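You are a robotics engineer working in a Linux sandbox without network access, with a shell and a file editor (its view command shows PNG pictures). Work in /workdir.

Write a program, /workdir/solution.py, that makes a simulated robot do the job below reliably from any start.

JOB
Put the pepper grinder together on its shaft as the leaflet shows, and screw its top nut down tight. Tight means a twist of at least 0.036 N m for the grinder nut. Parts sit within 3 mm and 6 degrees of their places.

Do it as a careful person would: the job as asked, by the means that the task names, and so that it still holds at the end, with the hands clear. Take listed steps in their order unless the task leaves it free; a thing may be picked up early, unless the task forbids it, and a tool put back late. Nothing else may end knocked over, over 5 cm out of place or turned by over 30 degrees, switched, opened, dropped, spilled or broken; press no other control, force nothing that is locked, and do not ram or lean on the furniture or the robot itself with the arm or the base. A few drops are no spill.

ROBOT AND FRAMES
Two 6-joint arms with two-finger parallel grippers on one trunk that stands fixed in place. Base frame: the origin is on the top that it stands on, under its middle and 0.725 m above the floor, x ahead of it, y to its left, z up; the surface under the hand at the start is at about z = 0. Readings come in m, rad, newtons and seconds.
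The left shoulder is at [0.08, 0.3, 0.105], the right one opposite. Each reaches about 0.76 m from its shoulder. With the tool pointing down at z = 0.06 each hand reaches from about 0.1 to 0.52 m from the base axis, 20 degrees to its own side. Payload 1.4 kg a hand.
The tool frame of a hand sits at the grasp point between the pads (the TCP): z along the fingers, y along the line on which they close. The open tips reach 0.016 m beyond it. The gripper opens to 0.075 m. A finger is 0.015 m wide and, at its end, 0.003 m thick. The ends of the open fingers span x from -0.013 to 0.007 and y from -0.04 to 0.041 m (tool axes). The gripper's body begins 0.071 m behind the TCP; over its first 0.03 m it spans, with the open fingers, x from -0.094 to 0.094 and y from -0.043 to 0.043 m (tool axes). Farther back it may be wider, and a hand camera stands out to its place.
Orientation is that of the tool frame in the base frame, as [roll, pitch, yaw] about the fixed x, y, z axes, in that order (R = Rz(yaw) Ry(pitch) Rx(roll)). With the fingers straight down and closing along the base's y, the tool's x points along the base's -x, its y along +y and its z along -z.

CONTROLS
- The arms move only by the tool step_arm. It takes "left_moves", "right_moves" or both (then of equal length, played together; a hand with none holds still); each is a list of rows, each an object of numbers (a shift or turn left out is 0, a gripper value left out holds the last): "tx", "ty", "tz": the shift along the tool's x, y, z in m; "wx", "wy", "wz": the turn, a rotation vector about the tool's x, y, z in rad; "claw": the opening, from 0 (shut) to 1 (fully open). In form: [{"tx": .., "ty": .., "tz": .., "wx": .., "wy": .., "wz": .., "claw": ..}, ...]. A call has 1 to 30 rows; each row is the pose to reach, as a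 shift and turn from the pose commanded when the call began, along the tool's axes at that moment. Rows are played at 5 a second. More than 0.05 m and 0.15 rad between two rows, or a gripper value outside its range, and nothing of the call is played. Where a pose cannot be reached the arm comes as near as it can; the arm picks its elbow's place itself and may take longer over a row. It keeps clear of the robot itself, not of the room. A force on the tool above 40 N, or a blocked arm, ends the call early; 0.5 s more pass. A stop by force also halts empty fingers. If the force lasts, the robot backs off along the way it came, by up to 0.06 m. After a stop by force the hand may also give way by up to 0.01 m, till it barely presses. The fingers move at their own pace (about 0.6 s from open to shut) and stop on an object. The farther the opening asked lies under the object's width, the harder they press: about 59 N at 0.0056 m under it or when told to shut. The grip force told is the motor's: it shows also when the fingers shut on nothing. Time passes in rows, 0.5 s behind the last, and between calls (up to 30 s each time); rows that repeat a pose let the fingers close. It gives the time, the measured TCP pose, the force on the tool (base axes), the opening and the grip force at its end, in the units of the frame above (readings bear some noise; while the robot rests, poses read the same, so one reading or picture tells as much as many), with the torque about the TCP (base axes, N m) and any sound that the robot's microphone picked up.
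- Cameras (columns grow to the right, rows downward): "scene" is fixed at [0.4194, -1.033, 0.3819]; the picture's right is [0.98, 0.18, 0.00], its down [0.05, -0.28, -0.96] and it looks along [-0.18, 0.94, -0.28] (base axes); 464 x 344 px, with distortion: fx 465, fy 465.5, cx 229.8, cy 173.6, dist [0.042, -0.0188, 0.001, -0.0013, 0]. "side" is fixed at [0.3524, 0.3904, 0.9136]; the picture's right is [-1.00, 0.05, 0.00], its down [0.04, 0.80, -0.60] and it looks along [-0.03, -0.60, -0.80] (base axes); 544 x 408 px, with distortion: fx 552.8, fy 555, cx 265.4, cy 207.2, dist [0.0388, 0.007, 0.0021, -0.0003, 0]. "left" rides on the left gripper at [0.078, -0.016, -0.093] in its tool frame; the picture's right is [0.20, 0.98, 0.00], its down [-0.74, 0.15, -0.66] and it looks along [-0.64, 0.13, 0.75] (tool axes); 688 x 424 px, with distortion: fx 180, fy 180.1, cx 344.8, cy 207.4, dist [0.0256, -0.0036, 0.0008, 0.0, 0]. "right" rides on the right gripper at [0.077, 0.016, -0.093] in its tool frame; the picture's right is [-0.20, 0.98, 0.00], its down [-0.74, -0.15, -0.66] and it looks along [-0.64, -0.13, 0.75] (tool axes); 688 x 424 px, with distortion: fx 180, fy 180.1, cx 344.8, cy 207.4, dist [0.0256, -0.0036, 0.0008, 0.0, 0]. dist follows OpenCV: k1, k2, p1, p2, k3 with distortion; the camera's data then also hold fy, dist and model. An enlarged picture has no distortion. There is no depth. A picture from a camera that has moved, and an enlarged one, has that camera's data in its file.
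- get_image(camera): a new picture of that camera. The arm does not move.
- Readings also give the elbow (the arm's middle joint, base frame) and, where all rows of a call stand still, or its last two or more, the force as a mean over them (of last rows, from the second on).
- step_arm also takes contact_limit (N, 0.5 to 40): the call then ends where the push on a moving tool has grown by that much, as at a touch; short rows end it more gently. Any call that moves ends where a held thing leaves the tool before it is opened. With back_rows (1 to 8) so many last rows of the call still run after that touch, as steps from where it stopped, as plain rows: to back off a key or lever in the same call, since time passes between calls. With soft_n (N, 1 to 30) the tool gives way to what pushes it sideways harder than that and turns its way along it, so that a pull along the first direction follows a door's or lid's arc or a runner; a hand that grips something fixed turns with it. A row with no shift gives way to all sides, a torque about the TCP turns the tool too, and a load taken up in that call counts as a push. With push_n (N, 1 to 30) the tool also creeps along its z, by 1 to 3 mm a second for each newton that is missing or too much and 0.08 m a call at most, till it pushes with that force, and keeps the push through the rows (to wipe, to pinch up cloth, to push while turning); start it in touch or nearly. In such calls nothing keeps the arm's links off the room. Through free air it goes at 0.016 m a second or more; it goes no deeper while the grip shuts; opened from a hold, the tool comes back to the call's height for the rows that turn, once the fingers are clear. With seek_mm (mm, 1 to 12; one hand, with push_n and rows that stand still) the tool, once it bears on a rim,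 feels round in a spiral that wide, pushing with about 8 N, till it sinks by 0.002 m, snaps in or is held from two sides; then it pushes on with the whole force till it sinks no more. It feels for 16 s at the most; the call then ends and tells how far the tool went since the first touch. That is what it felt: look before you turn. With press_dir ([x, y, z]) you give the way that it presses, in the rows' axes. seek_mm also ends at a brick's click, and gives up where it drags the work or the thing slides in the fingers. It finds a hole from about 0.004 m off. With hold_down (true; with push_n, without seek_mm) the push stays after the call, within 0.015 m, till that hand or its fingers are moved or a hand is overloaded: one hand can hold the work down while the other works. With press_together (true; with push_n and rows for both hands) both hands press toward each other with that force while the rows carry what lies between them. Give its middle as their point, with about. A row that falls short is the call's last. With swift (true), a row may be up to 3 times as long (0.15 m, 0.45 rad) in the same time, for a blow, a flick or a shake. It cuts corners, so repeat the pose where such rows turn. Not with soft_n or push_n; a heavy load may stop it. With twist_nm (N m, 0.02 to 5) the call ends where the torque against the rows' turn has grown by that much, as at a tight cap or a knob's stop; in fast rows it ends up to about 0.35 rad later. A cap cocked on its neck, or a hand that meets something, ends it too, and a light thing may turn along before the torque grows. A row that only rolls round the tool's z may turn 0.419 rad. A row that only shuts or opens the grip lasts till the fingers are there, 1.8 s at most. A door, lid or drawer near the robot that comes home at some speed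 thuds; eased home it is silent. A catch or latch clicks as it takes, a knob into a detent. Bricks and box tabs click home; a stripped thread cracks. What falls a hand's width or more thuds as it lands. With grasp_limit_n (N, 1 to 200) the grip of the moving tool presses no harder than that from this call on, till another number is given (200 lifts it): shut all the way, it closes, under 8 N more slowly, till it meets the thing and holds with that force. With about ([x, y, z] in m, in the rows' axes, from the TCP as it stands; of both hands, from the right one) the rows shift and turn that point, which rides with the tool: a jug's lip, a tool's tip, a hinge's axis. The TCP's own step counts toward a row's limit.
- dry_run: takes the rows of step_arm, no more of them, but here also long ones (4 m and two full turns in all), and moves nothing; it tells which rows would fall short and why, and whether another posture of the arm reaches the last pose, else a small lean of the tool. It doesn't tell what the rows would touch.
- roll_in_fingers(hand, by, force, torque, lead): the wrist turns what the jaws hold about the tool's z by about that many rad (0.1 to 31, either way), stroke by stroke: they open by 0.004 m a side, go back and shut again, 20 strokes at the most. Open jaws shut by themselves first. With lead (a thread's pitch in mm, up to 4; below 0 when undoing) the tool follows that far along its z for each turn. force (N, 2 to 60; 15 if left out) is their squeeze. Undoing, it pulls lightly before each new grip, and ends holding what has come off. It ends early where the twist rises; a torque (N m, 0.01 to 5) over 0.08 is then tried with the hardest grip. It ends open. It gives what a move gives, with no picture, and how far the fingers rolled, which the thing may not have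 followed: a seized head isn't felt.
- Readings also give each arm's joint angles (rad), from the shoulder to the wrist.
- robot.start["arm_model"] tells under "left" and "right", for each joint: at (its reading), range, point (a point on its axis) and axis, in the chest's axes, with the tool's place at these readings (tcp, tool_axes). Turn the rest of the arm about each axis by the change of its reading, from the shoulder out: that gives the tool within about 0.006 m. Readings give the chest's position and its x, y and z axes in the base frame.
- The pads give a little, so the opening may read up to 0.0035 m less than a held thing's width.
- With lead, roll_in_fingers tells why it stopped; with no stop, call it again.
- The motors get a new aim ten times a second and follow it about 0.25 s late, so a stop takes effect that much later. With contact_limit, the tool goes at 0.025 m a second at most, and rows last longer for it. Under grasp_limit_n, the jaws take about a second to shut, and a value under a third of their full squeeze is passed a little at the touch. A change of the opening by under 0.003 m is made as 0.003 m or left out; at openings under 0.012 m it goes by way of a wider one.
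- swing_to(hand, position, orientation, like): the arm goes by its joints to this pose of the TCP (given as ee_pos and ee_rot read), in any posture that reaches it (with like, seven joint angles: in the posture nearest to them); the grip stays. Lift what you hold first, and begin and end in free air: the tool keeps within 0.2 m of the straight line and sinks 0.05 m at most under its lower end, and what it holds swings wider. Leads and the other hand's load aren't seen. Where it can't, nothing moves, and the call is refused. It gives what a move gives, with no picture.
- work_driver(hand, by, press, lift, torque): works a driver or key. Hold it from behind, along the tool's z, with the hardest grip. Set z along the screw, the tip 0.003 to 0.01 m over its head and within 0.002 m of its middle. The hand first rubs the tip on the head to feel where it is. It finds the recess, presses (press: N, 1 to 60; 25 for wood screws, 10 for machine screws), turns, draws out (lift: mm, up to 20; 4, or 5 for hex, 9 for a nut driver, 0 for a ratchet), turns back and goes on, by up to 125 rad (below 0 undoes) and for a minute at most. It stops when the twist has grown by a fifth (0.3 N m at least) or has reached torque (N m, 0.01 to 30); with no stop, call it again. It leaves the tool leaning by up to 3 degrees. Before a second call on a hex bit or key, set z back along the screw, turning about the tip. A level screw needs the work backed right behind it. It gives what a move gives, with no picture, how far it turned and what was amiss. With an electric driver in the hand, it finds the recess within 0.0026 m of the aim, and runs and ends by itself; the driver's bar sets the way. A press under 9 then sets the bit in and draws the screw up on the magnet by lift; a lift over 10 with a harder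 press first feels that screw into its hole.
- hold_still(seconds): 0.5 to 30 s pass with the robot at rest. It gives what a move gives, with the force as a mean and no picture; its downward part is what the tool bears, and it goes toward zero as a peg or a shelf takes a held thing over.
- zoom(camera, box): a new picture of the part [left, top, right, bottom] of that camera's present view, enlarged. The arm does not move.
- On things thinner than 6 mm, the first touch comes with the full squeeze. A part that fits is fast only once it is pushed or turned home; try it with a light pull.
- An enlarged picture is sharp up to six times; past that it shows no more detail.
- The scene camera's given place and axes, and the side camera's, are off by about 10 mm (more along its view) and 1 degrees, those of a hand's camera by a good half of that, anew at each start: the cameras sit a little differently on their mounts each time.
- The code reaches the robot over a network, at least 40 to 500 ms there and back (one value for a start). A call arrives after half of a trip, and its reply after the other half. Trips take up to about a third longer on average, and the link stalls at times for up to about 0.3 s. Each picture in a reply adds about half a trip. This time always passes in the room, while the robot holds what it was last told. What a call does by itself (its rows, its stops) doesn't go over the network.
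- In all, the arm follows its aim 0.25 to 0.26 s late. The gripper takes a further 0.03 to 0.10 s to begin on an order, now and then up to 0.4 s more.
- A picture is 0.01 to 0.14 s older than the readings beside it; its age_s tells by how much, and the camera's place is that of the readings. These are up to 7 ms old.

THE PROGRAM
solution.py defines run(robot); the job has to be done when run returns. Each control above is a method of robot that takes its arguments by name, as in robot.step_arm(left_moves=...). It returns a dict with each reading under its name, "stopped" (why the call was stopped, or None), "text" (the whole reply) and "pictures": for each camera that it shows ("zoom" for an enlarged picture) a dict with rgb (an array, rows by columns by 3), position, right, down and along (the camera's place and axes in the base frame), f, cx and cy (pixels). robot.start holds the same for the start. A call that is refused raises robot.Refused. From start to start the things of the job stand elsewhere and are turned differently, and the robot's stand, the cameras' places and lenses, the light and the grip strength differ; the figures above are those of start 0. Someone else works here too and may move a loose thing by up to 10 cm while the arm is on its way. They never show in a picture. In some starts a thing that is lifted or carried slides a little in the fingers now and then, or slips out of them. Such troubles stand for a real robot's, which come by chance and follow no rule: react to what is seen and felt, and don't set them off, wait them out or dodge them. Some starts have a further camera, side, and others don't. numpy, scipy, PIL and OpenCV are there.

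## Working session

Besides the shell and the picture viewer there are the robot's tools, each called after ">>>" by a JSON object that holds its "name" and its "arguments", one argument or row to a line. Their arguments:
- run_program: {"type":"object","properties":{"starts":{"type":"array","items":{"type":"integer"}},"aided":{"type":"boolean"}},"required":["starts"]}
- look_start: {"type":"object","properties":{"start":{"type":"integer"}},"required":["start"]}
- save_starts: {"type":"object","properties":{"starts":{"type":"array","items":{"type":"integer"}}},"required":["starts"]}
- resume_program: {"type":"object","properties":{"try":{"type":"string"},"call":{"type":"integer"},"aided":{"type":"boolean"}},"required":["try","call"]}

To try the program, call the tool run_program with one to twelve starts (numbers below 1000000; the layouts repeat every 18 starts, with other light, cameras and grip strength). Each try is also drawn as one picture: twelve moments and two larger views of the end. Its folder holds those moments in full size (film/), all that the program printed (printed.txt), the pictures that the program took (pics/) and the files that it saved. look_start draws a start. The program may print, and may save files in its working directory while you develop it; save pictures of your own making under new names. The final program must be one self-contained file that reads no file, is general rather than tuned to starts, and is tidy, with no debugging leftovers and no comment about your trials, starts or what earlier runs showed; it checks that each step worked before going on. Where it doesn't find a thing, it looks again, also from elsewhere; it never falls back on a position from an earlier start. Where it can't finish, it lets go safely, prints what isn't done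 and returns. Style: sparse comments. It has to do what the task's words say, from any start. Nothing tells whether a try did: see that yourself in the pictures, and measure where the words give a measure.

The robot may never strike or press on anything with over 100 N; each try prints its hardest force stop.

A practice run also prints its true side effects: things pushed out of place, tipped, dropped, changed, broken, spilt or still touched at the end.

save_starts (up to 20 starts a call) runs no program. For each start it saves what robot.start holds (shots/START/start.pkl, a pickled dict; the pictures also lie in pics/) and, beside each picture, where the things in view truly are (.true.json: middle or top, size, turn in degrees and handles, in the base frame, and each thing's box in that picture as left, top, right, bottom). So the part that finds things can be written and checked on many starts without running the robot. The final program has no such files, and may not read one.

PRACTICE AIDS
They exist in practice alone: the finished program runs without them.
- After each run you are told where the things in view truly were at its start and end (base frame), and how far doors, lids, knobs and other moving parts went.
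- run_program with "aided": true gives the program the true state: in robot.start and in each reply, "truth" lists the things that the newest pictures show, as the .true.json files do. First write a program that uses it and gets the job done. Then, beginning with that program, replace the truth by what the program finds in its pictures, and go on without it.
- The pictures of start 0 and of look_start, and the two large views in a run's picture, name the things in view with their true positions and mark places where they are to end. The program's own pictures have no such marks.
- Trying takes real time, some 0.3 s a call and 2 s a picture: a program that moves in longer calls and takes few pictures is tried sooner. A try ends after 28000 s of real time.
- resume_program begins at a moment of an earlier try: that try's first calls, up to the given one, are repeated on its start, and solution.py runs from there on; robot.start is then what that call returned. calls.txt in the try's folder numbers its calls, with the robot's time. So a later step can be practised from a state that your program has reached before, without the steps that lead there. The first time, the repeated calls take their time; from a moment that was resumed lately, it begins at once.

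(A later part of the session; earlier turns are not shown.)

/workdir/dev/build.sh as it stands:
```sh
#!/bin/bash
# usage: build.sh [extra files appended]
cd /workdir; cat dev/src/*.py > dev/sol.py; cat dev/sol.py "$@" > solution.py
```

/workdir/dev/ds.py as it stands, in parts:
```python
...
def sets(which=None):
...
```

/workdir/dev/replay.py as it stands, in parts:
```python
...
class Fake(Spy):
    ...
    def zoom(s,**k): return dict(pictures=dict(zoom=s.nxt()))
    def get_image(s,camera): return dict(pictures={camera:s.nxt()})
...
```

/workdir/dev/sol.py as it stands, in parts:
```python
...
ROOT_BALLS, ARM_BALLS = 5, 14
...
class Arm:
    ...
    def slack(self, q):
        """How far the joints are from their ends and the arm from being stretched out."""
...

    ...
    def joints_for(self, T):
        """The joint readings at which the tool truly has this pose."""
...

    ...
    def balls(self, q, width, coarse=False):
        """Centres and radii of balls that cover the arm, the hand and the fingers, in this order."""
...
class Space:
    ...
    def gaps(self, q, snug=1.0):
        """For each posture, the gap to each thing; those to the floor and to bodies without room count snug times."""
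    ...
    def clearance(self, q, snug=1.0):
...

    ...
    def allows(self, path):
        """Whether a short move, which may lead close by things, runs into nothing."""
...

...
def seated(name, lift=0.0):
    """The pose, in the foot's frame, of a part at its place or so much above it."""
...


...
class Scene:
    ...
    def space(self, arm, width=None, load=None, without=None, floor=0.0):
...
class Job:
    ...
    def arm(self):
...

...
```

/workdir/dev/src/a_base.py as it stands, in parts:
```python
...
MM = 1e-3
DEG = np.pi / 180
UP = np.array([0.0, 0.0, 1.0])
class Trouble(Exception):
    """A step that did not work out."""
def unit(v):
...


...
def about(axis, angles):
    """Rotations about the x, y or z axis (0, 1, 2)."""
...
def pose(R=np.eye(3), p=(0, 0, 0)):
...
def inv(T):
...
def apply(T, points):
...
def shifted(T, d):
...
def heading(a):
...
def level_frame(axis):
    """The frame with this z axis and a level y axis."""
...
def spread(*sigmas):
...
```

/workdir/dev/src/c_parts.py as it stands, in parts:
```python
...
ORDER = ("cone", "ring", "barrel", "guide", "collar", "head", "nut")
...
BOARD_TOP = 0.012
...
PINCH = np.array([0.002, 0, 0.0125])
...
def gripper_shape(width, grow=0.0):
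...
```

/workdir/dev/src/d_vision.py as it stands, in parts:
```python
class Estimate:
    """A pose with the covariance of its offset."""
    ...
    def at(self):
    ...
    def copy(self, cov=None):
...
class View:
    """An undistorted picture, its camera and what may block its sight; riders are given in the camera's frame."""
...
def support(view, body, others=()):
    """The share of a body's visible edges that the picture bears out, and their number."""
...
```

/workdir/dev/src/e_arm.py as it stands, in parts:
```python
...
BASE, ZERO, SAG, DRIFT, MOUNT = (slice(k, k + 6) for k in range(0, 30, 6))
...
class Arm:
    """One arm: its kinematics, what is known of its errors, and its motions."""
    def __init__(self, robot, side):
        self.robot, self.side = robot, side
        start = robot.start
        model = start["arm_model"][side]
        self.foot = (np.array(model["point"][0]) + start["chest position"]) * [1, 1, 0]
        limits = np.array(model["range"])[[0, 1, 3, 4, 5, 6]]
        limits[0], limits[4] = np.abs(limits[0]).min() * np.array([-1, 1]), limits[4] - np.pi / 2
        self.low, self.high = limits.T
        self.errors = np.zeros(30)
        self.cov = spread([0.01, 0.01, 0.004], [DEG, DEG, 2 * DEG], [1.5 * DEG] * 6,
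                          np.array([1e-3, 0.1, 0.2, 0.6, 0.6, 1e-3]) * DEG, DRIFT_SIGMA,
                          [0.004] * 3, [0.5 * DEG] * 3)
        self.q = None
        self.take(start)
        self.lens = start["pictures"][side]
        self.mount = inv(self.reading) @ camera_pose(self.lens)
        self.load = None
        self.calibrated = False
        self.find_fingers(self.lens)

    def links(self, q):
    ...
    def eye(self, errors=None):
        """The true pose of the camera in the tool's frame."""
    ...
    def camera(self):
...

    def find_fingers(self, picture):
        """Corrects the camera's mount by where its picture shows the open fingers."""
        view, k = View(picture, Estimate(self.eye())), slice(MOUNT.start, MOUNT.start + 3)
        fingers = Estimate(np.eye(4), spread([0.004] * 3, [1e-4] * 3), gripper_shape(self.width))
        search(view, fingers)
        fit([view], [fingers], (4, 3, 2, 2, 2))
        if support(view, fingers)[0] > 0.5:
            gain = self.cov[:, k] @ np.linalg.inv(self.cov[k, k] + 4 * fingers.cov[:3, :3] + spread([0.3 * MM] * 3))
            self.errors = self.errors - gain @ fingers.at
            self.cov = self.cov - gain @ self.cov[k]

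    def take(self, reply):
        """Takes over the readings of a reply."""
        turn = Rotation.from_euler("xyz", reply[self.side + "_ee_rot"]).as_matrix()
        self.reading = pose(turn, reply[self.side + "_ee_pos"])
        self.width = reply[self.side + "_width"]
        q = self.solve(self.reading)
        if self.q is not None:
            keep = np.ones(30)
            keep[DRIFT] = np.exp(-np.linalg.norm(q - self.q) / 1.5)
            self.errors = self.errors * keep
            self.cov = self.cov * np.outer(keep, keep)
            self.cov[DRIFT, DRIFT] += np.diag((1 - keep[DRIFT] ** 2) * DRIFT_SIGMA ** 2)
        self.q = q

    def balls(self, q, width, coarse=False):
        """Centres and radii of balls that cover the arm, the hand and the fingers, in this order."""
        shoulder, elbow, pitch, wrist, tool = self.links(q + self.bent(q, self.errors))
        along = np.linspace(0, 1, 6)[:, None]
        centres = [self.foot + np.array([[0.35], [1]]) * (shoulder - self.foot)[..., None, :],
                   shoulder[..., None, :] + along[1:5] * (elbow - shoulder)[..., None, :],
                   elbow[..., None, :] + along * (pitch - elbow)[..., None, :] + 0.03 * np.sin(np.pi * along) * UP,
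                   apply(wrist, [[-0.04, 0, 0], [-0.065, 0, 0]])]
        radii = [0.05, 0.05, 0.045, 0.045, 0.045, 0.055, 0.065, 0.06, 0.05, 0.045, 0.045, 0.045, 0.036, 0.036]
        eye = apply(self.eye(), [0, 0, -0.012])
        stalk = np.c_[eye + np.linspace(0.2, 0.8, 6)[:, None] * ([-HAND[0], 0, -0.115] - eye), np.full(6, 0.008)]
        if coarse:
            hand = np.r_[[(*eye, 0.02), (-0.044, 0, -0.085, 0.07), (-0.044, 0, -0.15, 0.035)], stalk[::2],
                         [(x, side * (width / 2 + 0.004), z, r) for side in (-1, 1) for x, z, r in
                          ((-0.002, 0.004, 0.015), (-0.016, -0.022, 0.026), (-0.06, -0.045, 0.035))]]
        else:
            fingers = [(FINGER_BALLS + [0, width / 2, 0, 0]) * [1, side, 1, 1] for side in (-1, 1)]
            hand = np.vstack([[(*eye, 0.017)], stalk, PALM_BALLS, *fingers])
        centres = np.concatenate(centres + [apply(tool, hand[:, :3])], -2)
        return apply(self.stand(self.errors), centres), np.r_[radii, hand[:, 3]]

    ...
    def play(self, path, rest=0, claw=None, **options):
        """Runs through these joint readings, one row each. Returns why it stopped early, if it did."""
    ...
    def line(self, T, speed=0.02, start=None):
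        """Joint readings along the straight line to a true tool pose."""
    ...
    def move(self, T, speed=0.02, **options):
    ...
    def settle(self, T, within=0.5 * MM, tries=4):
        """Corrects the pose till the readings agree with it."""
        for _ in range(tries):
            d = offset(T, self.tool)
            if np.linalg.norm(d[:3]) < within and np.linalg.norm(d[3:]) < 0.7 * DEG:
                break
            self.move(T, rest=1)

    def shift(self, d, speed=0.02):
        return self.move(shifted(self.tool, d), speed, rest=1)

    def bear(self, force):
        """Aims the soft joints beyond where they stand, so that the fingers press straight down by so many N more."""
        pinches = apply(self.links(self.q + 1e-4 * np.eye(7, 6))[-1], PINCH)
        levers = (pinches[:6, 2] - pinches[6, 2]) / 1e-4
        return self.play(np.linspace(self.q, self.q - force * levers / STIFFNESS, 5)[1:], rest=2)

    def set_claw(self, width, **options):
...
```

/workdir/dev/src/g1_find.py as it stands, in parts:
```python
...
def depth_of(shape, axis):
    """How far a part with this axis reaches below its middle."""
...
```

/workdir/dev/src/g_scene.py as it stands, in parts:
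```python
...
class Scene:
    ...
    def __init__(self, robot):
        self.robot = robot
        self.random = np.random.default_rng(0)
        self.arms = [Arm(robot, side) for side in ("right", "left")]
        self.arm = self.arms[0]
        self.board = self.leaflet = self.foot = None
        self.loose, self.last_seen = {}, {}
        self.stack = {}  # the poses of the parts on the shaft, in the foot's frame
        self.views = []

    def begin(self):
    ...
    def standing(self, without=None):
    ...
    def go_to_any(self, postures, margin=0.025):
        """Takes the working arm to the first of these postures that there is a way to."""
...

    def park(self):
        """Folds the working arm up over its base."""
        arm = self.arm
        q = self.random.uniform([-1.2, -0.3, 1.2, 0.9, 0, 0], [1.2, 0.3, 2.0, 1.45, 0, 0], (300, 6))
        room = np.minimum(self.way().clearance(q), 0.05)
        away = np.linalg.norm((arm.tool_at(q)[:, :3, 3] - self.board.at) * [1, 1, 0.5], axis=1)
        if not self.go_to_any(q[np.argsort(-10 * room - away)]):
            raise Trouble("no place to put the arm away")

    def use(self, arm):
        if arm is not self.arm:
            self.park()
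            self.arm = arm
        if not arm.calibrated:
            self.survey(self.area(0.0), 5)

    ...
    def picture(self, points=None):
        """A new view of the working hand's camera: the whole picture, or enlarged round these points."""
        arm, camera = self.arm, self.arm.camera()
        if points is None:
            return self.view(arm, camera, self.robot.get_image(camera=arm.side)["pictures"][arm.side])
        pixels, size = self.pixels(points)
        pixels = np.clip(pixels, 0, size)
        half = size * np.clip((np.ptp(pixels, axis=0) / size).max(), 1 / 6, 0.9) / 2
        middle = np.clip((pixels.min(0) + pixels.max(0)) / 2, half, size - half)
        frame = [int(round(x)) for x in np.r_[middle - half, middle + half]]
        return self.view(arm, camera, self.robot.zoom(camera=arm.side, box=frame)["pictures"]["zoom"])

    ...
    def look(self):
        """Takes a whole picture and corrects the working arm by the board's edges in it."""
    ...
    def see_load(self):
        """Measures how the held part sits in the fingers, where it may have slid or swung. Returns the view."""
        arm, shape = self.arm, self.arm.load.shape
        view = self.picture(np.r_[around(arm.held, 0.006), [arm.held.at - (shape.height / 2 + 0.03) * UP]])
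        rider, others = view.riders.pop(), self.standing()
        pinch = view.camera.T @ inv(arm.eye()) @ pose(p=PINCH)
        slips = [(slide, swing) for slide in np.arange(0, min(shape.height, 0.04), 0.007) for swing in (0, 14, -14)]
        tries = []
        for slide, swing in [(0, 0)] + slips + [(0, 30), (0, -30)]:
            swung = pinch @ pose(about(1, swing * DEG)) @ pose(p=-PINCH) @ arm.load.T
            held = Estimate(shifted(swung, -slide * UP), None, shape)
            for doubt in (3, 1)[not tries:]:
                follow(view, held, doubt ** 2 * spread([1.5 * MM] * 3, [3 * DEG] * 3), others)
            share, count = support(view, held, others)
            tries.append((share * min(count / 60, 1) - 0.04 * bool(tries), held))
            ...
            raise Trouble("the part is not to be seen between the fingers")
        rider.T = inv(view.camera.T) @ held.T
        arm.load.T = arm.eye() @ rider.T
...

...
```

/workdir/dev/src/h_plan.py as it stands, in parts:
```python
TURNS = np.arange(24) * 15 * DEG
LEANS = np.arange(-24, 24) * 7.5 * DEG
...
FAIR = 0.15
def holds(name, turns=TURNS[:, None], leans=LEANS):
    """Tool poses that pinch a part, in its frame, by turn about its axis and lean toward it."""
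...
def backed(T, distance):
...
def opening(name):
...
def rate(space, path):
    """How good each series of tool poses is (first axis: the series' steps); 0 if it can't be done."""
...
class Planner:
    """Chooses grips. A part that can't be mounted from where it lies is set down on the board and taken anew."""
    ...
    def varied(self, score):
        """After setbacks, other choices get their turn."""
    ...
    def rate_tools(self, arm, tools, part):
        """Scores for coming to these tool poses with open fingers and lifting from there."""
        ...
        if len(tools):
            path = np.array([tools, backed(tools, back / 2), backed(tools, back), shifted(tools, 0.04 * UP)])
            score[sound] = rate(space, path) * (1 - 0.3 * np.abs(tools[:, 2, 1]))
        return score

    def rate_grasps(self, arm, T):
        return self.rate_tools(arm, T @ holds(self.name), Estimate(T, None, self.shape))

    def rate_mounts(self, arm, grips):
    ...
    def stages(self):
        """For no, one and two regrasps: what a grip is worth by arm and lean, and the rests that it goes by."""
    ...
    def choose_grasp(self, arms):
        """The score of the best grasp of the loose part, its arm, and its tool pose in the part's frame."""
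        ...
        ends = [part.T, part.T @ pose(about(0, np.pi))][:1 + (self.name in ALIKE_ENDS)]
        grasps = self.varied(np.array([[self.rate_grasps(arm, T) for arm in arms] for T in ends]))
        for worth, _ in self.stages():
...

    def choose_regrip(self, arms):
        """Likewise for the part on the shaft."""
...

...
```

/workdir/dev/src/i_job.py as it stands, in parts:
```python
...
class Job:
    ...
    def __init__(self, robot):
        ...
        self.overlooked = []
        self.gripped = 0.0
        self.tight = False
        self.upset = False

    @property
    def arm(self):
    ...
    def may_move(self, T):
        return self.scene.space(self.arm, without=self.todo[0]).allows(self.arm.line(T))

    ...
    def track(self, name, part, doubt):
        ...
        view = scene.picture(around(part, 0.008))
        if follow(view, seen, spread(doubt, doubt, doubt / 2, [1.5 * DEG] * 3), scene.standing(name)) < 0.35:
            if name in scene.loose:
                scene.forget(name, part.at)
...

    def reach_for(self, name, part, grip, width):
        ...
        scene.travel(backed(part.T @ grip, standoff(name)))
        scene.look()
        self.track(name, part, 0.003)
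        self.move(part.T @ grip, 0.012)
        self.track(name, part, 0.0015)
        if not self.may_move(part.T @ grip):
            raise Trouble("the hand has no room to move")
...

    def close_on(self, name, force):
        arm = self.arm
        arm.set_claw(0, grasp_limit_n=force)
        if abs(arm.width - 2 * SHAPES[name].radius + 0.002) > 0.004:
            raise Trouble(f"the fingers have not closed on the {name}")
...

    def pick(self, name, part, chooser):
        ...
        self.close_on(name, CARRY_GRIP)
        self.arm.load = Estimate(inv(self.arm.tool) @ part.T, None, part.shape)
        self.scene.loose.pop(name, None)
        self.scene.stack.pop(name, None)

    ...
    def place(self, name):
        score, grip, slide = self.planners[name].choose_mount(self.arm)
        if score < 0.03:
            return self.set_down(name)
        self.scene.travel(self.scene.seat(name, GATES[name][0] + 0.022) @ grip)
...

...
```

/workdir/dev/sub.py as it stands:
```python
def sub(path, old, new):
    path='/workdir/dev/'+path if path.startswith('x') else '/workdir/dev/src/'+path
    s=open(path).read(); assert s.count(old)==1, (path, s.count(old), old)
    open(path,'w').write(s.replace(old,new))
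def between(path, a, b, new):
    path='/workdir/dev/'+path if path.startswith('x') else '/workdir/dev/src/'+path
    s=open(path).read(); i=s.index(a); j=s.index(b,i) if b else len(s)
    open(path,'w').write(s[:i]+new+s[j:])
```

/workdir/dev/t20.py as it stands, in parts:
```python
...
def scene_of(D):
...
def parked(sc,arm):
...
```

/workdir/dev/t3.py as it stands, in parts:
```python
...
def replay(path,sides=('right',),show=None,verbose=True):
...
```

```bash
cd /workdir && python - <<'EOF'
exec(open('dev/sub.py').read())
between('e_arm.py','    def find_fingers(self','    def take(self','''    def find_fingers(self, picture):
        """Corrects the camera's mount, once, by where a picture shows the open fingers clearly."""
        if self.wanted is None:
            return
        view, k, sight = View(picture, Estimate(self.eye())), slice(MOUNT.start, MOUNT.start + 3), unit(self.mount[:3, 3])
        tries = [Estimate(pose(p=depth * sight), None, gripper_shape(self.width)) for depth in np.arange(-3, 4) * 0.005]
        shares = [follow(view, fingers, spread([0.004] * 3, [1e-4] * 3)) for fingers in tries]
        if max(shares) < self.wanted:
            self.wanted -= 0.05
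            return
        fingers, self.wanted = tries[np.argmax(shares)], None
        gain = self.cov[:, k] @ np.linalg.inv(self.cov[k, k] + 4 * fingers.cov[:3, :3] + spread([0.3 * MM] * 3))
        self.errors = self.errors - gain @ fingers.at
        self.cov = self.cov - gain @ self.cov[k]

''')
sub('e_arm.py','''        self.calibrated = False
''','''        self.calibrated = False
        self.wanted = 0.7
''')
sub('e_arm.py',"[0.004] * 3, [0.5 * DEG] * 3)","[0.005] * 3, [0.5 * DEG] * 3)")
sub('g_scene.py','''        arm, camera = self.arm, self.arm.camera()
        if points is None:
            return self.view(arm, camera, self.robot.get_image(camera=arm.side)["pictures"][arm.side])
''','''        arm = self.arm
        if points is None:
            whole = self.robot.get_image(camera=arm.side)["pictures"][arm.side]
            arm.find_fingers(whole)
            return self.view(arm, arm.camera(), whole)
''')
sub('g_scene.py','''self.view(arm, camera, self.robot.zoom(''','''self.view(arm, arm.camera(), self.robot.zoom(''')
EOF
cat > dev/t31.py <<'EOF'
exec(open('/workdir/dev/replay.py').read())
class Rb: pass
_f=follow; S=[]
def follow(v,b,c,o=()):
    s=_f(v,b,c,o); S.append((s,b.at.copy())); return s
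res=[]
for st in sorted(int(x) for x in os.listdir('/workdir/shots')):
    r=Rb(); r.start=pickle.load(open(f'/workdir/shots/{st}/start.pkl','rb'))
    for side in ('right','left'):
        S.clear(); t=time.process_time(); arm=Arm(r,side); b=max(S,key=lambda x:x[0])
        n=sum(np.linalg.norm(p-b[1])<.0015 for s,p in S); other=max([s for s,p in S if np.linalg.norm(p-b[1])>.003],default=0)
        res.append((st,side[0],b[0],n,other,-b[1]*1e3,time.process_time()-t))
print('n',len(res),'cpu',np.mean([r[-1] for r in res]),'std',np.std([r[5] for r in res],0),'max',np.abs([r[5] for r in res]).max(0),'mean',np.mean([r[5] for r in res],0))
print(np.percentile([r[2] for r in res],[0,5,10,25,50]))
for r in res:
    if r[2]<.66 or r[3]<2 or r[2]-r[4]<.1: print(r[0],r[1],'%.2f n%d other %.2f'%r[2:5],np.round(r[5]))
EOF
python dev/t31.py
```

```text
n 162 cpu 0.31852039514814806 std [5.2  3.33 5.57] max [13.38  8.8  15.21] mean [-0.18 -0.15  3.  ]
[0.54 0.62 0.68 0.77 0.84]
2 l 0.63 n6 other 0.38 [3. 7. 0.]
4 l 0.64 n7 other 0.00 [ 4. -3.  1.]
5 l 0.59 n3 other 0.44 [-5. -5.  4.]
8 l 0.54 n5 other 0.37 [ 4. -1.  9.]
37 l 0.66 n1 other 0.57 [-3.  7.  1.]
38 l 0.57 n4 other 0.39 [-4. -0.  1.]
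41 l 0.61 n6 other 0.39 [-2.  4.  1.]
48 l 0.65 n7 other 0.00 [ 0. -2.  2.]
55 l 0.59 n4 other 0.45 [5. 1. 5.]
59 l 0.57 n5 other 0.39 [ 4. -1. -3.]
66 l 0.64 n4 other 0.55 [ 2. -2.  1.]
69 l 0.62 n4 other 0.49 [3. 1. 6.]
74 l 0.61 n3 other 0.39 [ 8. -1. -5.]
75 l 0.62 n6 other 0.50 [-3. -2. -3.]
```

```bash
cd /workdir && head -20 dev/src/a_base.py && python - <<'EOF'
exec(open('dev/sub.py').read())
sub('e_arm.py',"spread([0.004] * 3, [1e-4] * 3)) for fingers in tries]","spread([0.005] * 3, [1e-4] * 3)) for fingers in tries]")
sub('e_arm.py',"eye = apply(self.eye(), [0, 0, -0.012])","eye = apply(self.mount, [0, 0, -0.014])")
sub('e_arm.py',"[(*eye, 0.02), (-0.044","[(*eye, 0.022), (-0.044")
sub('e_arm.py',"[[(*eye, 0.017)], stalk","[[(*eye, 0.022)], stalk")
sub('e_arm.py','''                break
            self.move(T, rest=1)
''','''                break
            if self.move(T, rest=1):
                raise Trouble("the hand has met something")
''')
sub('h_plan.py','''            path = np.array([tools, backed(tools, back / 2), backed(tools, back), shifted(tools, 0.04 * UP)])
            score[sound] = rate(space, path)''','''            path = [backed(tools, d) for d in (0, 0.005, 0.01, back / 2, back)] + [shifted(tools, 0.04 * UP)]
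            score[sound] = rate(space, np.array(path))''')
between('g_scene.py','        slips = [(slide, swing)','        rider.T = inv(view','''        slips = [(depth * unit(arm.held.at - view.camera.at), 0) for depth in (0, 0.005, -0.005)]
        slips += [(-slide * UP, swing) for slide in np.arange(0, min(shape.height, 0.04), 0.007) for swing in (0, 14, -14)]
        tries = []
        for shift, swing in slips + [(0 * UP, 30), (0 * UP, -30)]:
            swung = pinch @ pose(about(1, swing * DEG)) @ pose(p=-PINCH) @ arm.load.T
            held = Estimate(shifted(swung, shift), None, shape)
            for doubt in (3, 1)[not tries:]:
                follow(view, held, doubt ** 2 * spread([1.5 * MM] * 3, [3 * DEG] * 3), others)
            share, count = support(view, held, others)
            x, y, z = apply(inv(held.T), pinch[:3, 3])
            pinched = np.hypot(x, y) < shape.radius and abs(z) < shape.height / 2 + 0.005
            tries.append((pinched * share * min(count / 60, 1) - 0.04 * bool(tries), held))
            if tries[-1][0] > 0.65:
                break
        share, held = max(tries, key=lambda pair: pair[0])
        if share < 0.28:
            raise Trouble("the part is not to be seen between the fingers")
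''')
sub('i_job.py',".allows(self.arm.line(T))",".allows(self.arm.line(T, 0.005))")
sub('i_job.py','''        if follow(view, seen, spread(doubt, doubt, doubt / 2, [1.5 * DEG] * 3), scene.standing(name)) < 0.35:
''','''        sunk = part.at[2] - depth_of(part.shape, part.axis) < BOARD_TOP / 2
        others = scene.standing(name) + [scene.board] * int(sunk)
        if follow(view, seen, spread(doubt, doubt, doubt / 2, [1.5 * DEG] * 3), others) < 0.35:
''')
sub('i_job.py',"self.move(part.T @ grip, 0.012)","self.move(part.T @ grip, 0.006)")
sub('i_job.py','''        arm.set_claw(0, grasp_limit_n=force)
        if abs(arm.width''','''        if arm.set_claw(0, grasp_limit_n=force) or abs(arm.width''')
sub('i_job.py','''        self.gripped = 0.0
''','''        self.gripped = 0.0
        self.snags = 0
''')
sub('i_job.py','''        self.arm.load = Estimate(inv(self.arm.tool) @ part.T, None, part.shape)
''','''        self.arm.load, self.snags = Estimate(inv(self.arm.tool) @ part.T, None, part.shape), 0
''')
sub('i_job.py','''        scene.look()
        scene.see_load()
        held = arm.held
''','''        scene.look()
        with suppress(Trouble):
            scene.see_load()
        held = arm.held
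''')
sub('i_job.py',"        if score < 0.03:\n","        if score < 0.03 or self.snags > 2:\n")
sub('i_job.py','''        self.upset = False
        arm.play([arm.q], rest=2)
''','''        self.upset, self.snags = False, self.snags + 1
        arm.play([arm.q], rest=2, claw=0 if arm.load else None)
''')
EOF
grep -n "def shift\b\|\.shift(" dev/src/*.py; sed -n '/def rest_of/,/^def /p' dev/src/g1_find.py
```

```text
"""Assembles the pepper grinder on its shaft and screws the nut tight.

The hand cameras find the board, calibrate the soft arms on its edges and locate each part by
fitting its outline. Lengths are in metres; poses are 4x4 matrices in the board-anchored base frame.
"""
import copy
from functools import cached_property

import cv2
import numpy as np
from scipy import ndimage
from scipy.sparse import csgraph
from scipy.spatial import ConvexHull
from scipy.spatial.transform import Rotation

MM = 1e-3
DEG = np.pi / 180
UP = np.array([0.0, 0.0, 1.0])


dev/src/e_arm.py:228:    def shift(self, d, speed=0.02):
def rest_of(board, part):
    """The pose near this one in which the part stands or lies flat, or None."""
    for axis in (UP, -UP, heading(np.arctan2(part.axis[1], part.axis[0]))):
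        for level in (BOARD_TOP, 0):
            height = level + depth_of(part.shape, axis)
            if angle(axis, part.axis) < 9 * DEG and abs(part.at[2] - height) < 0.0045:
                return pose(level_frame(axis), [*part.at[:2], height])
    return None


def recognise(views, board, name, point, others):
```

```bash
cd /workdir && python - <<'EOF'
exec(open('dev/sub.py').read())
sub('a_base.py',"import copy\n","import copy\nfrom contextlib import suppress\n")
between('e_arm.py','    def shift(self','    def bear(self','')
EOF
bash dev/build.sh dev/xjob.py dev/xrun.py; python dev/lint.py; cat dev/t20.py
```

```text
undefined []
unused []
unread attrs []
unknown attrs ['Refused', 'as_matrix', 'as_rotvec', 'choice', 'default_rng', 'dijkstra', 'equations', 'from_euler', 'from_matrix', 'from_rotvec', 'get_image', 'neighbors', 'simplices', 'start', 'step_arm', 'uniform']
lines 2033 long []
from ds import *
REC={}
for f in ('dev/rec_collar.pkl','dev/rec_ring.pkl'):
    for i,n,T,s in pickle.load(open(f,'rb')): REC[i,n]=T
class R: pass
def scene_of(D):
    r=R(); r.start=pickle.load(open(f"shots/{D['i']}/start.pkl",'rb')); sc=Scene(r)
    sc.board=D['B']; sc.leaflet=Estimate(D['leaflet'],None,SHEET)
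    for a in sc.arms: a.calibrated=True
    sc.foot=Estimate(pose(p=[*D['P']['foot'][:2],.08]),None,SHAPES['foot'])
    for n in ORDER:
        p=Estimate(REC[D['i'],n],None,SHAPES[n])
        if n in ALIKE_ENDS and p.axis[2]<0: p.T=p.T@pose(about(0,np.pi))
        rest=rest_of(sc.board,p); p.T=pose(level_frame(p.axis),p.at) if rest is None else rest
        sc.loose[n]=p
    return sc
def parked(sc,arm):
    q=sc.random.uniform([-1.2,-.3,1.2,.9,0,0],[1.2,.3,2,1.45,0,0],(300,6)); keep=sc.arm; sc.arm=arm
    room=np.minimum(sc.way().clearance(q),.05); away=np.linalg.norm((arm.tool_at(q)[:,:3,3]-sc.board.at)*[1,1,.5],axis=1)
    arm.q=q[np.argmax(10*room+away)]; sc.arm=keep
def lean_of(g): return (np.arctan2(g[2,0],g[2,2])%(2*np.pi)-np.pi)/DEG
if __name__=='__main__':
  for D in sets([int(x) for x in sys.argv[1:]]):
    sc=scene_of(D); t0=time.time(); line='%2d(%2d) foot %s '%(D['i']%18,D['i'],sc.foot.at[:2])
    for n in ORDER:
        line+='| '+n
        for k in range(4):
            pl=Planner(sc,n); s,arm,g=pl.choose_grasp(sc.arms[:1])
            if s<=.15:
                for a in sc.arms: parked(sc,a)
                s2,arm2,g2=pl.choose_grasp(sc.arms); line+=' (r%.2f)'%s; s,arm,g=s2,arm2,g2
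            line+=' %s%.2f/%.0f'%(arm.side[0],s,lean_of(g))
            if s<=0: line+=' FAIL'; del sc.loose[n]; break
            sc.arm=arm; arm.load=Estimate(inv(g),None,SHAPES[n]); del sc.loose[n]
            m,g2,slide=pl.choose_mount(arm)
            if m>.03: line+=' m%.2f s%.0f'%(m,slide*1e3); arm.load=None; break
            P=pl.choose_rest(arm); arm.load=None
            if P is None: line+=' NOREST'; break
            ax=UP if P[2,2]>.7 else unit(P[:3,2]*[1,1,0]); T=pose(level_frame(ax),[*P[:2,3],BOARD_TOP+depth_of(SHAPES[n],ax)])
            line+=' put(%.0f>%.0f)'%(angle(P[:3,2],UP)/DEG,angle(T[:3,2],UP)/DEG); sc.loose[n]=Estimate(T,None,SHAPES[n])
        sc.stack[n]=inv(sc.foot.T)@sc.seat(n); line+=' '
    H=np.arange(-180,180,5)*DEG
    for L in (15,22,30,38,45):
        g=holds('nut',H,L*DEG); line+=' L%d:%d'%(L,5*(rate(sc.space(sc.arm,.028,without='nut'),np.array([sc.seat('nut',l)@g for l in (0,.007)]))>.4).sum())
    print(line.replace('r1.08/38 m0.98 s0','.').replace('r1.09/38 m0.99 s0','.'),'%.0fs'%(time.time()-t0),flush=True)
```

```bash
cd /workdir && PYTHONPATH=dev timeout 560 python dev/t20.py 2>&1 | sed 's/ L15.*L30/ L30/; s/foot \[[^]]*\]//; s/ s0 / /g; s/  */ /g' | cut -c1-330
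```

```text
Traceback (most recent call last):
 File "/workdir/dev/t20.py", line 1, in <module>
 from ds import *
 File "/workdir/dev/ds.py", line 3, in <module>
 exec(compile(src,'solx','exec'))
 ~~~~^^^^^^^^^^^^^^^^^^^^^^^^^^^^
 File "solx", line 10, in <module>
 if 'close' not in D: continue
 ^^
ModuleNotFoundError: No module named 'cv2'
```

```bash
cd /workdir && timeout 570 python dev/t20.py 2>&1 | sed 's/ L15.*L30/ L30/; s/foot \[[^]]*\]//; s/ s0 / /g; s/  */ /g' | cut -c1-330
```

```text
 0( 0) | cone r0.78/45 m0.71 s12 | ring r0.83/45 m0.76 s7 | barrel . | guide r1.06/38 m0.97 s2 | collar . | head . | nut . L30:135 L38:140 L45:140 2s
 1(19) | cone r0.78/45 m0.71 s12 | ring r0.83/45 m0.76 s7 | barrel . | guide r1.06/38 m0.97 s2 | collar . | head . | nut . L30:140 L38:140 L45:140 2s
 2( 2) | cone r0.78/45 m0.71 s12 | ring r0.83/45 m0.76 s7 | barrel . | guide r1.06/38 m0.97 s2 | collar . | head . | nut r0.77/45 m0.83 L30:140 L38:140 L45:140 2s
 3(21) | cone r0.78/45 m0.71 s12 | ring r0.83/45 m0.76 s7 | barrel r0.37/120 put(90>90) r0.59/67 put(8>0) . | guide r1.06/38 m0.97 s2 | collar . | head . | nut r1.02/38 m0.99 L30:135 L38:140 L45:140 10s
 4( 4) | cone r0.78/45 m0.71 s12 | ring r0.83/45 m0.76 s7 | barrel . | guide r1.06/38 m0.97 s2 | collar . | head . | nut r0.91/45 m0.83 L30:135 L38:140 L45:140 2s
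 5(23) | cone r0.78/45 m0.71 s12 | ring r0.83/45 m0.76 s7 | barrel . | guide r1.06/38 m0.97 s2 | collar . | head . | nut . L30:140 L38:140 L45:140 2s
 6( 6) | cone r0.72/45 m0.65 s7 | ring (r0.00) l0.62/45 m0.76 s7 | barrel r0.43/52 m0.47 | guide r0.89/45 m0.81 s2 | collar (r0.00) r0.00/-180 FAIL | head (r0.00) l1.09/38 m0.99 | nut r0.91/45 m0.83 L30:0 L38:35 L45:55 1s
 8( 8) | cone r0.77/45 m0.71 s12 | ring r0.83/45 m0.76 s7 | barrel . | guide r1.06/38 m0.97 s2 | collar r0.21/-52 put(15>0) . | head . | nut r0.61/45 m0.83 L30:135 L38:135 L45:135 5s
 9(27) | cone r0.78/45 m0.71 s12 | ring r0.83/45 m0.76 s7 | barrel . | guide r1.06/38 m0.97 s2 | collar r0.21/-52 put(15>0) . | head r0.87/38 m0.99 | nut r0.34/75 put(23>0) . L30:135 L38:140 L45:140 7s
10(10) | cone r0.78/45 m0.71 s12 | ring r0.81/45 m0.74 s7 | barrel . | guide r1.06/38 m0.97 s2 | collar . | head . | nut . L30:135 L38:140 L45:140 2s
11(29) | cone r0.78/45 m0.71 s12 | ring r0.83/45 m0.76 s7 | barrel . | guide r1.06/38 m0.97 s2 | collar . | head r0.91/45 m0.83 | nut . L30:130 L38:140 L45:140 2s
12(12) | cone r0.77/45 m0.71 s12 | ring r0.83/45 m0.76 s7 | barrel . | guide r1.06/38 m0.97 s2 | collar . | head r0.70/22 m0.64 | nut . L30:135 L38:140 L45:140 2s
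13(49) | cone r0.62/45 m0.56 s7 | ring r0.63/45 m0.57 s7 | barrel (r0.00) l1.09/38 m0.99 | guide r0.88/45 m0.81 s2 | collar r0.87/45 m0.83 | head (r0.00) l1.09/38 m0.99 | nut r0.20/-142 put(105>90) r0.31/75 put(23>0) r0.91/45 m0.83 L30:0 L38:45 L45:55 6s
13(31) | cone r0.60/45 m0.64 s7 | ring r0.63/45 m0.70 s7 | barrel (r0.00) l1.09/38 m0.99 | guide r0.88/45 m0.81 s2 | collar r0.63/45 m0.83 | head (r0.00) l1.09/38 m0.99 | nut r0.22/-142 put(105>90) r0.34/75 put(23>0) r0.91/45 m0.83 L30:0 L38:40 L45:55 6s
14(14) | cone r0.78/45 m0.71 s12 | ring r0.69/45 m0.76 s7 | barrel . | guide r1.06/38 m0.97 s2 | collar r0.29/120 put(90>90) r0.49/60 put(7>0) . | head . | nut r0.32/-142 put(112>90) r0.50/60 put(8>0) . L30:100 L38:120 L45:130 14s
15(33) | cone r0.78/45 m0.71 s12 | ring r0.21/52 m0.47 | barrel . | guide r1.06/38 m0.97 s2 | collar . | head . | nut . L30:135 L38:140 L45:145 2s
16(16) | cone r0.78/45 m0.71 s12 | ring r0.83/45 m0.76 s7 | barrel r0.62/67 put(8>0) . | guide r1.06/38 m0.97 s2 | collar . | head . | nut . L30:125 L38:135 L45:135 4s
17(35) | cone r0.78/45 m0.71 s12 | ring r0.25/45 m0.76 s7 | barrel . | guide r1.06/38 m0.97 s2 | collar . | head (r0.00) l1.09/38 m0.99 | nut . L30:100 L38:120 L45:130 1s
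```

```bash
cd /workdir && python - <<'EOF'
exec(open('dev/sub.py').read())
sub('g1_find.py','''    for axis in (UP, -UP, heading(''','''    R = board.T[:3, :3]
    for axis in (UP, -UP, heading(''')
sub('g1_find.py',"return pose(level_frame(axis), [*part.at[:2], height])","return pose(R @ level_frame(axis @ R), [*part.at[:2], height])")
sub('h_plan.py','''    def rate_grasps(self, arm, T):
        return self.rate_tools(arm, T @ holds(self.name), Estimate(T, None, self.shape))
''','''    def rate_grasps(self, arm, T, higher=0.0):
        tools = shifted(T @ holds(self.name), higher * UP)
        return self.rate_tools(arm, tools, Estimate(T, None, self.shape)) * (1 - higher / 0.005)
''')
between('h_plan.py','        grasps = self.varied(np.array([[self.rate_grasps','    def choose_regrip','''        ways = [(T, higher) for T in ends for higher in (0, 0.003)[:1 + (abs(part.axis[2]) > 0.7)]]
        grasps = self.varied(np.array([[self.rate_grasps(arm, *way) for arm in arms] for way in ways]))
        for worth, _ in self.stages():
            score = np.minimum(grasps, worth[:, None]) + 0.1 * grasps * worth[:, None]
            if score.max() > FAIR or not grasps.any():
                break
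        way, k, turn, lean = np.unravel_index(score.argmax(), score.shape)
        part.T, higher = ways[way]
        return score.max(), arms[k], shifted(holds(self.name)[turn, lean], higher * part.T[2, :3])

''')
EOF
sed -n '/^def level_frame/,/^def spread/p' dev/src/a_base.py; grep -n "board.T\b" dev/src/g0_board.py | head; cat > /tmp/a.py <<'EOF'
import sys; sys.path.insert(0,'/workdir/dev')
from t20 import *
for D in sets([6]):
    sc=scene_of(D)
    for n in ORDER[:4]: del sc.loose[n]; sc.stack[n]=seated(n)
    for a in sc.arms: parked(sc,a)
    part=sc.loose['collar']; print(apply(inv(sc.board.T),part.at)*1e3, sc.board.T[:3,0],sc.board.T[:3,2])
    pl=Planner(sc,'collar'); print(pl.choose_grasp(sc.arms)[0])
    for arm in sc.arms:
        sp=sc.space(arm,opening('collar'),without='collar'); sp.bodies.append((part,0))
        for hi in (0,.003):
          g=pl.rate_grasps(arm,part.T,hi); print(arm.side,hi,[(int(round(TURNS[i]/DEG)),round(LEANS[j]/DEG),round(float(g[i,j]),2)) for i,j in np.argwhere(g>0)])
        for L in (22.5,30,37.5):
            T=part.T@holds('collar',90*DEG,L*DEG); q=arm.joints_for(np.array([backed(T,d) for d in (0,.005,.01,.018,.036)]))
            print('  ',L,'slack %.2f'%arm.slack(q).min(),np.round(sp.gaps(q).min(0)*1e3)[:8])
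EOF
python /tmp/a.py
```

```text
def level_frame(axis):
    """The frame with this z axis and a level y axis."""
    return about(2, np.arctan2(axis[1], axis[0])) @ about(1, angle(axis, UP))


def spread(*sigmas):
38:    return Estimate(board.T, None, BOARD)
48:        side = board.T @ pose(about(2, k * np.pi / 2)) @ pose(p=[0, BOARD_HALF[1 - k % 2], 0])
[-174.39  159.75    7.95] [1. 0. 0.] [-0.  0.  1.]
0.0Traceback (most recent call last):
  File "/tmp/a.py", line 12, in <module>
    g=pl.rate_grasps(arm,part.T,hi); print(arm.side,hi,[(int(round(TURNS[i]/DEG)),round(LEANS[j]/DEG),round(float(g[i,j]),2)) for i,j in np.argwhere(g>0)])
TypeError: Planner.rate_grasps() takes 3 positional arguments but 4 were given
```

```bash
cd /workdir && python - <<'EOF'
exec(open('dev/sub.py').read())
sub('g1_find.py',"    R = board.T[:3, :3]\n","    R = about(2, np.arctan2(board.T[1, 0], board.T[0, 0]))\n")
EOF
bash dev/build.sh dev/xjob.py dev/xrun.py; python /tmp/a.py
```

```text
[-174.39  159.75    7.95] [1. 0. 0.] [-0.  0.  1.]
0.08765606078214522
right 0 []
right 0.003 []
   22.5 slack 0.15 [  3. 116. 192.  10.   3.  99. -54. 110.]
   30 slack 0.59 [  3. 116. 218.  22.   2. 111. -47. 124.]
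   37.5 slack 0.86 [  3. 116. 239.  23.   2. 121. -33. 136.]
left 0 []
left 0.003 [(75, 22, 0.08)]
   22.5 slack -0.09 [  3. 106.  95.  10.   3. 204. 333.  94.]
   30 slack -0.21 [  3. 114.  97.  22.   2. 200. 321. 100.]
   37.5 slack -0.34 [  3. 114. 100.  23.   2. 196. 290. 100.]
```

```bash
cd /workdir && python - <<'EOF'
exec(open('dev/sub.py').read())
between('g_scene.py','    def park(self','    def use(self','''    def parking(self):
        """Postures with the working arm folded up over its base, first those that leave the other most room."""
        arm, other = self.arm, self.other(self.arm)
        q = self.random.uniform([-1.2, -0.3, 1.2, 0.9, 0, 0], [1.2, 0.3, 2.0, 1.45, 0, 0], (600, 6))
        room = np.minimum(self.way().clearance(q), 0.04)
        work = [self.board] + [self.loose[name] for name in ORDER if name in self.loose][:1]
        busy = np.vstack([np.linspace(thing.at + 0.12 * UP, (thing.at + other.foot) / 2 + 0.3 * UP, 4) for thing in work])
        centres, _ = arm.balls(q, arm.width, coarse=True)
        away = np.linalg.norm(centres[:, ROOT_BALLS:, None] - busy, axis=3).min((1, 2))
        return q[np.argsort(-10 * room - away)]

    def park(self):
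        if not self.go_to_any(self.parking()):
            raise Trouble("there is no place to put the arm away")

''')
s=open('dev/t20.py').read(); i=s.index('def parked'); j=s.index('def lean_of')
open('dev/t20.py','w').write(s[:i]+'def parked(sc,arm):\n    keep=sc.arm; sc.arm=arm; arm.q=sc.parking()[0]; sc.arm=keep\n'+s[j:])
EOF
bash dev/build.sh dev/xjob.py dev/xrun.py; sed -i 's/^    part=sc.loose/    print([(a.q,a.tool[:3,3]) for a in sc.arms]); part=sc.loose/' /tmp/a.py; python /tmp/a.py
```

```text
[(array([-0.13, -0.29,  1.25,  1.28,  0.  ,  0.  ]), array([ 0.33, -0.33,  0.37])), (array([-0.04, -0.17,  1.25,  1.18,  0.  ,  0.  ]), array([0.38, 0.29, 0.35]))]
[-174.39  159.75    7.95] [1. 0. 0.] [-0.  0.  1.]
0.7438803116990877
right 0 [(90, 30, 0.96), (90, 38, 0.68)]
right 0.003 [(75, 30, 0.08), (75, 38, 0.03), (90, 30, 0.4), (90, 38, 0.4), (105, 30, 0.08), (105, 38, 0.03)]
   22.5 slack 0.15 [  3. 116. 192.  10.   3.  99.  33. 110.]
   30 slack 0.59 [  3. 116. 218.  22.   2. 111.  48. 124.]
   37.5 slack 0.86 [  3. 116. 239.  23.   2. 121.  70. 136.]
left 0 []
left 0.003 [(75, 22, 0.08)]
   22.5 slack -0.09 [  3. 106.  95.  10.   3. 204. 332.  94.]
   30 slack -0.21 [  3. 114.  97.  22.   2. 200. 321. 100.]
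   37.5 slack -0.34 [  3. 114. 100.  23.   2. 196. 307. 100.]
```

```bash
cd /workdir && timeout 570 python dev/t20.py 6 49 31 33 35 8 2>&1 | sed 's/ L15.*L30/ L30/; s/foot \[[^]]*\]//; s/ s0 / /g; s/  */ /g' | cut -c1-300; python dev/lint.py | head -3
```

```text
 6( 6) | cone r0.72/45 m0.65 s7 | ring (r0.00) l0.60/45 m0.76 s7 | barrel r0.91/45 m0.83 | guide r0.89/45 m0.81 s2 | collar r0.74/38 m0.95 | head (r0.00) l1.09/38 m0.99 | nut r1.04/38 m0.95 L30:0 L38:80 L45:105 2s
 8( 8) | cone r0.77/45 m0.71 s12 | ring r0.83/45 m0.76 s7 | barrel . | guide r1.06/38 m0.97 s2 | collar r0.21/-52 put(15>0) . | head . | nut r0.65/45 m0.83 L30:135 L38:135 L45:135 6s
13(49) | cone r0.62/45 m0.56 s7 | ring r0.63/45 m0.57 s7 | barrel (r0.00) l1.09/38 m0.99 | guide r0.88/45 m0.81 s2 | collar r0.93/38 m0.84 | head (r0.00) l1.09/38 m0.99 | nut r0.30/-142 put(105>90) r0.48/60 put(8>0) r0.92/38 m0.84 L30:0 L38:75 L45:100 9s
13(31) | cone r0.60/45 m0.64 s7 | ring r0.63/45 m0.70 s7 | barrel (r0.00) l1.09/38 m0.99 | guide r0.88/45 m0.81 s2 | collar r1.07/38 m0.97 | head (r0.00) l1.09/38 m0.99 | nut r0.33/-142 put(105>90) r0.53/60 put(8>0) r1.06/38 m0.97 L30:0 L38:80 L45:105 9s
15(33) | cone r0.78/45 m0.71 s12 | ring r0.21/52 m0.47 | barrel . | guide r1.06/38 m0.97 s2 | collar . | head . | nut . L30:135 L38:140 L45:145 2s
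17(35) | cone r0.78/45 m0.71 s12 | ring r0.24/45 m0.76 s7 | barrel . | guide r1.06/38 m0.97 s2 | collar . | head (r0.00) l1.09/38 m0.99 | nut . L30:100 L38:120 L45:130 2s
undefined []
unused []
unread attrs []
```

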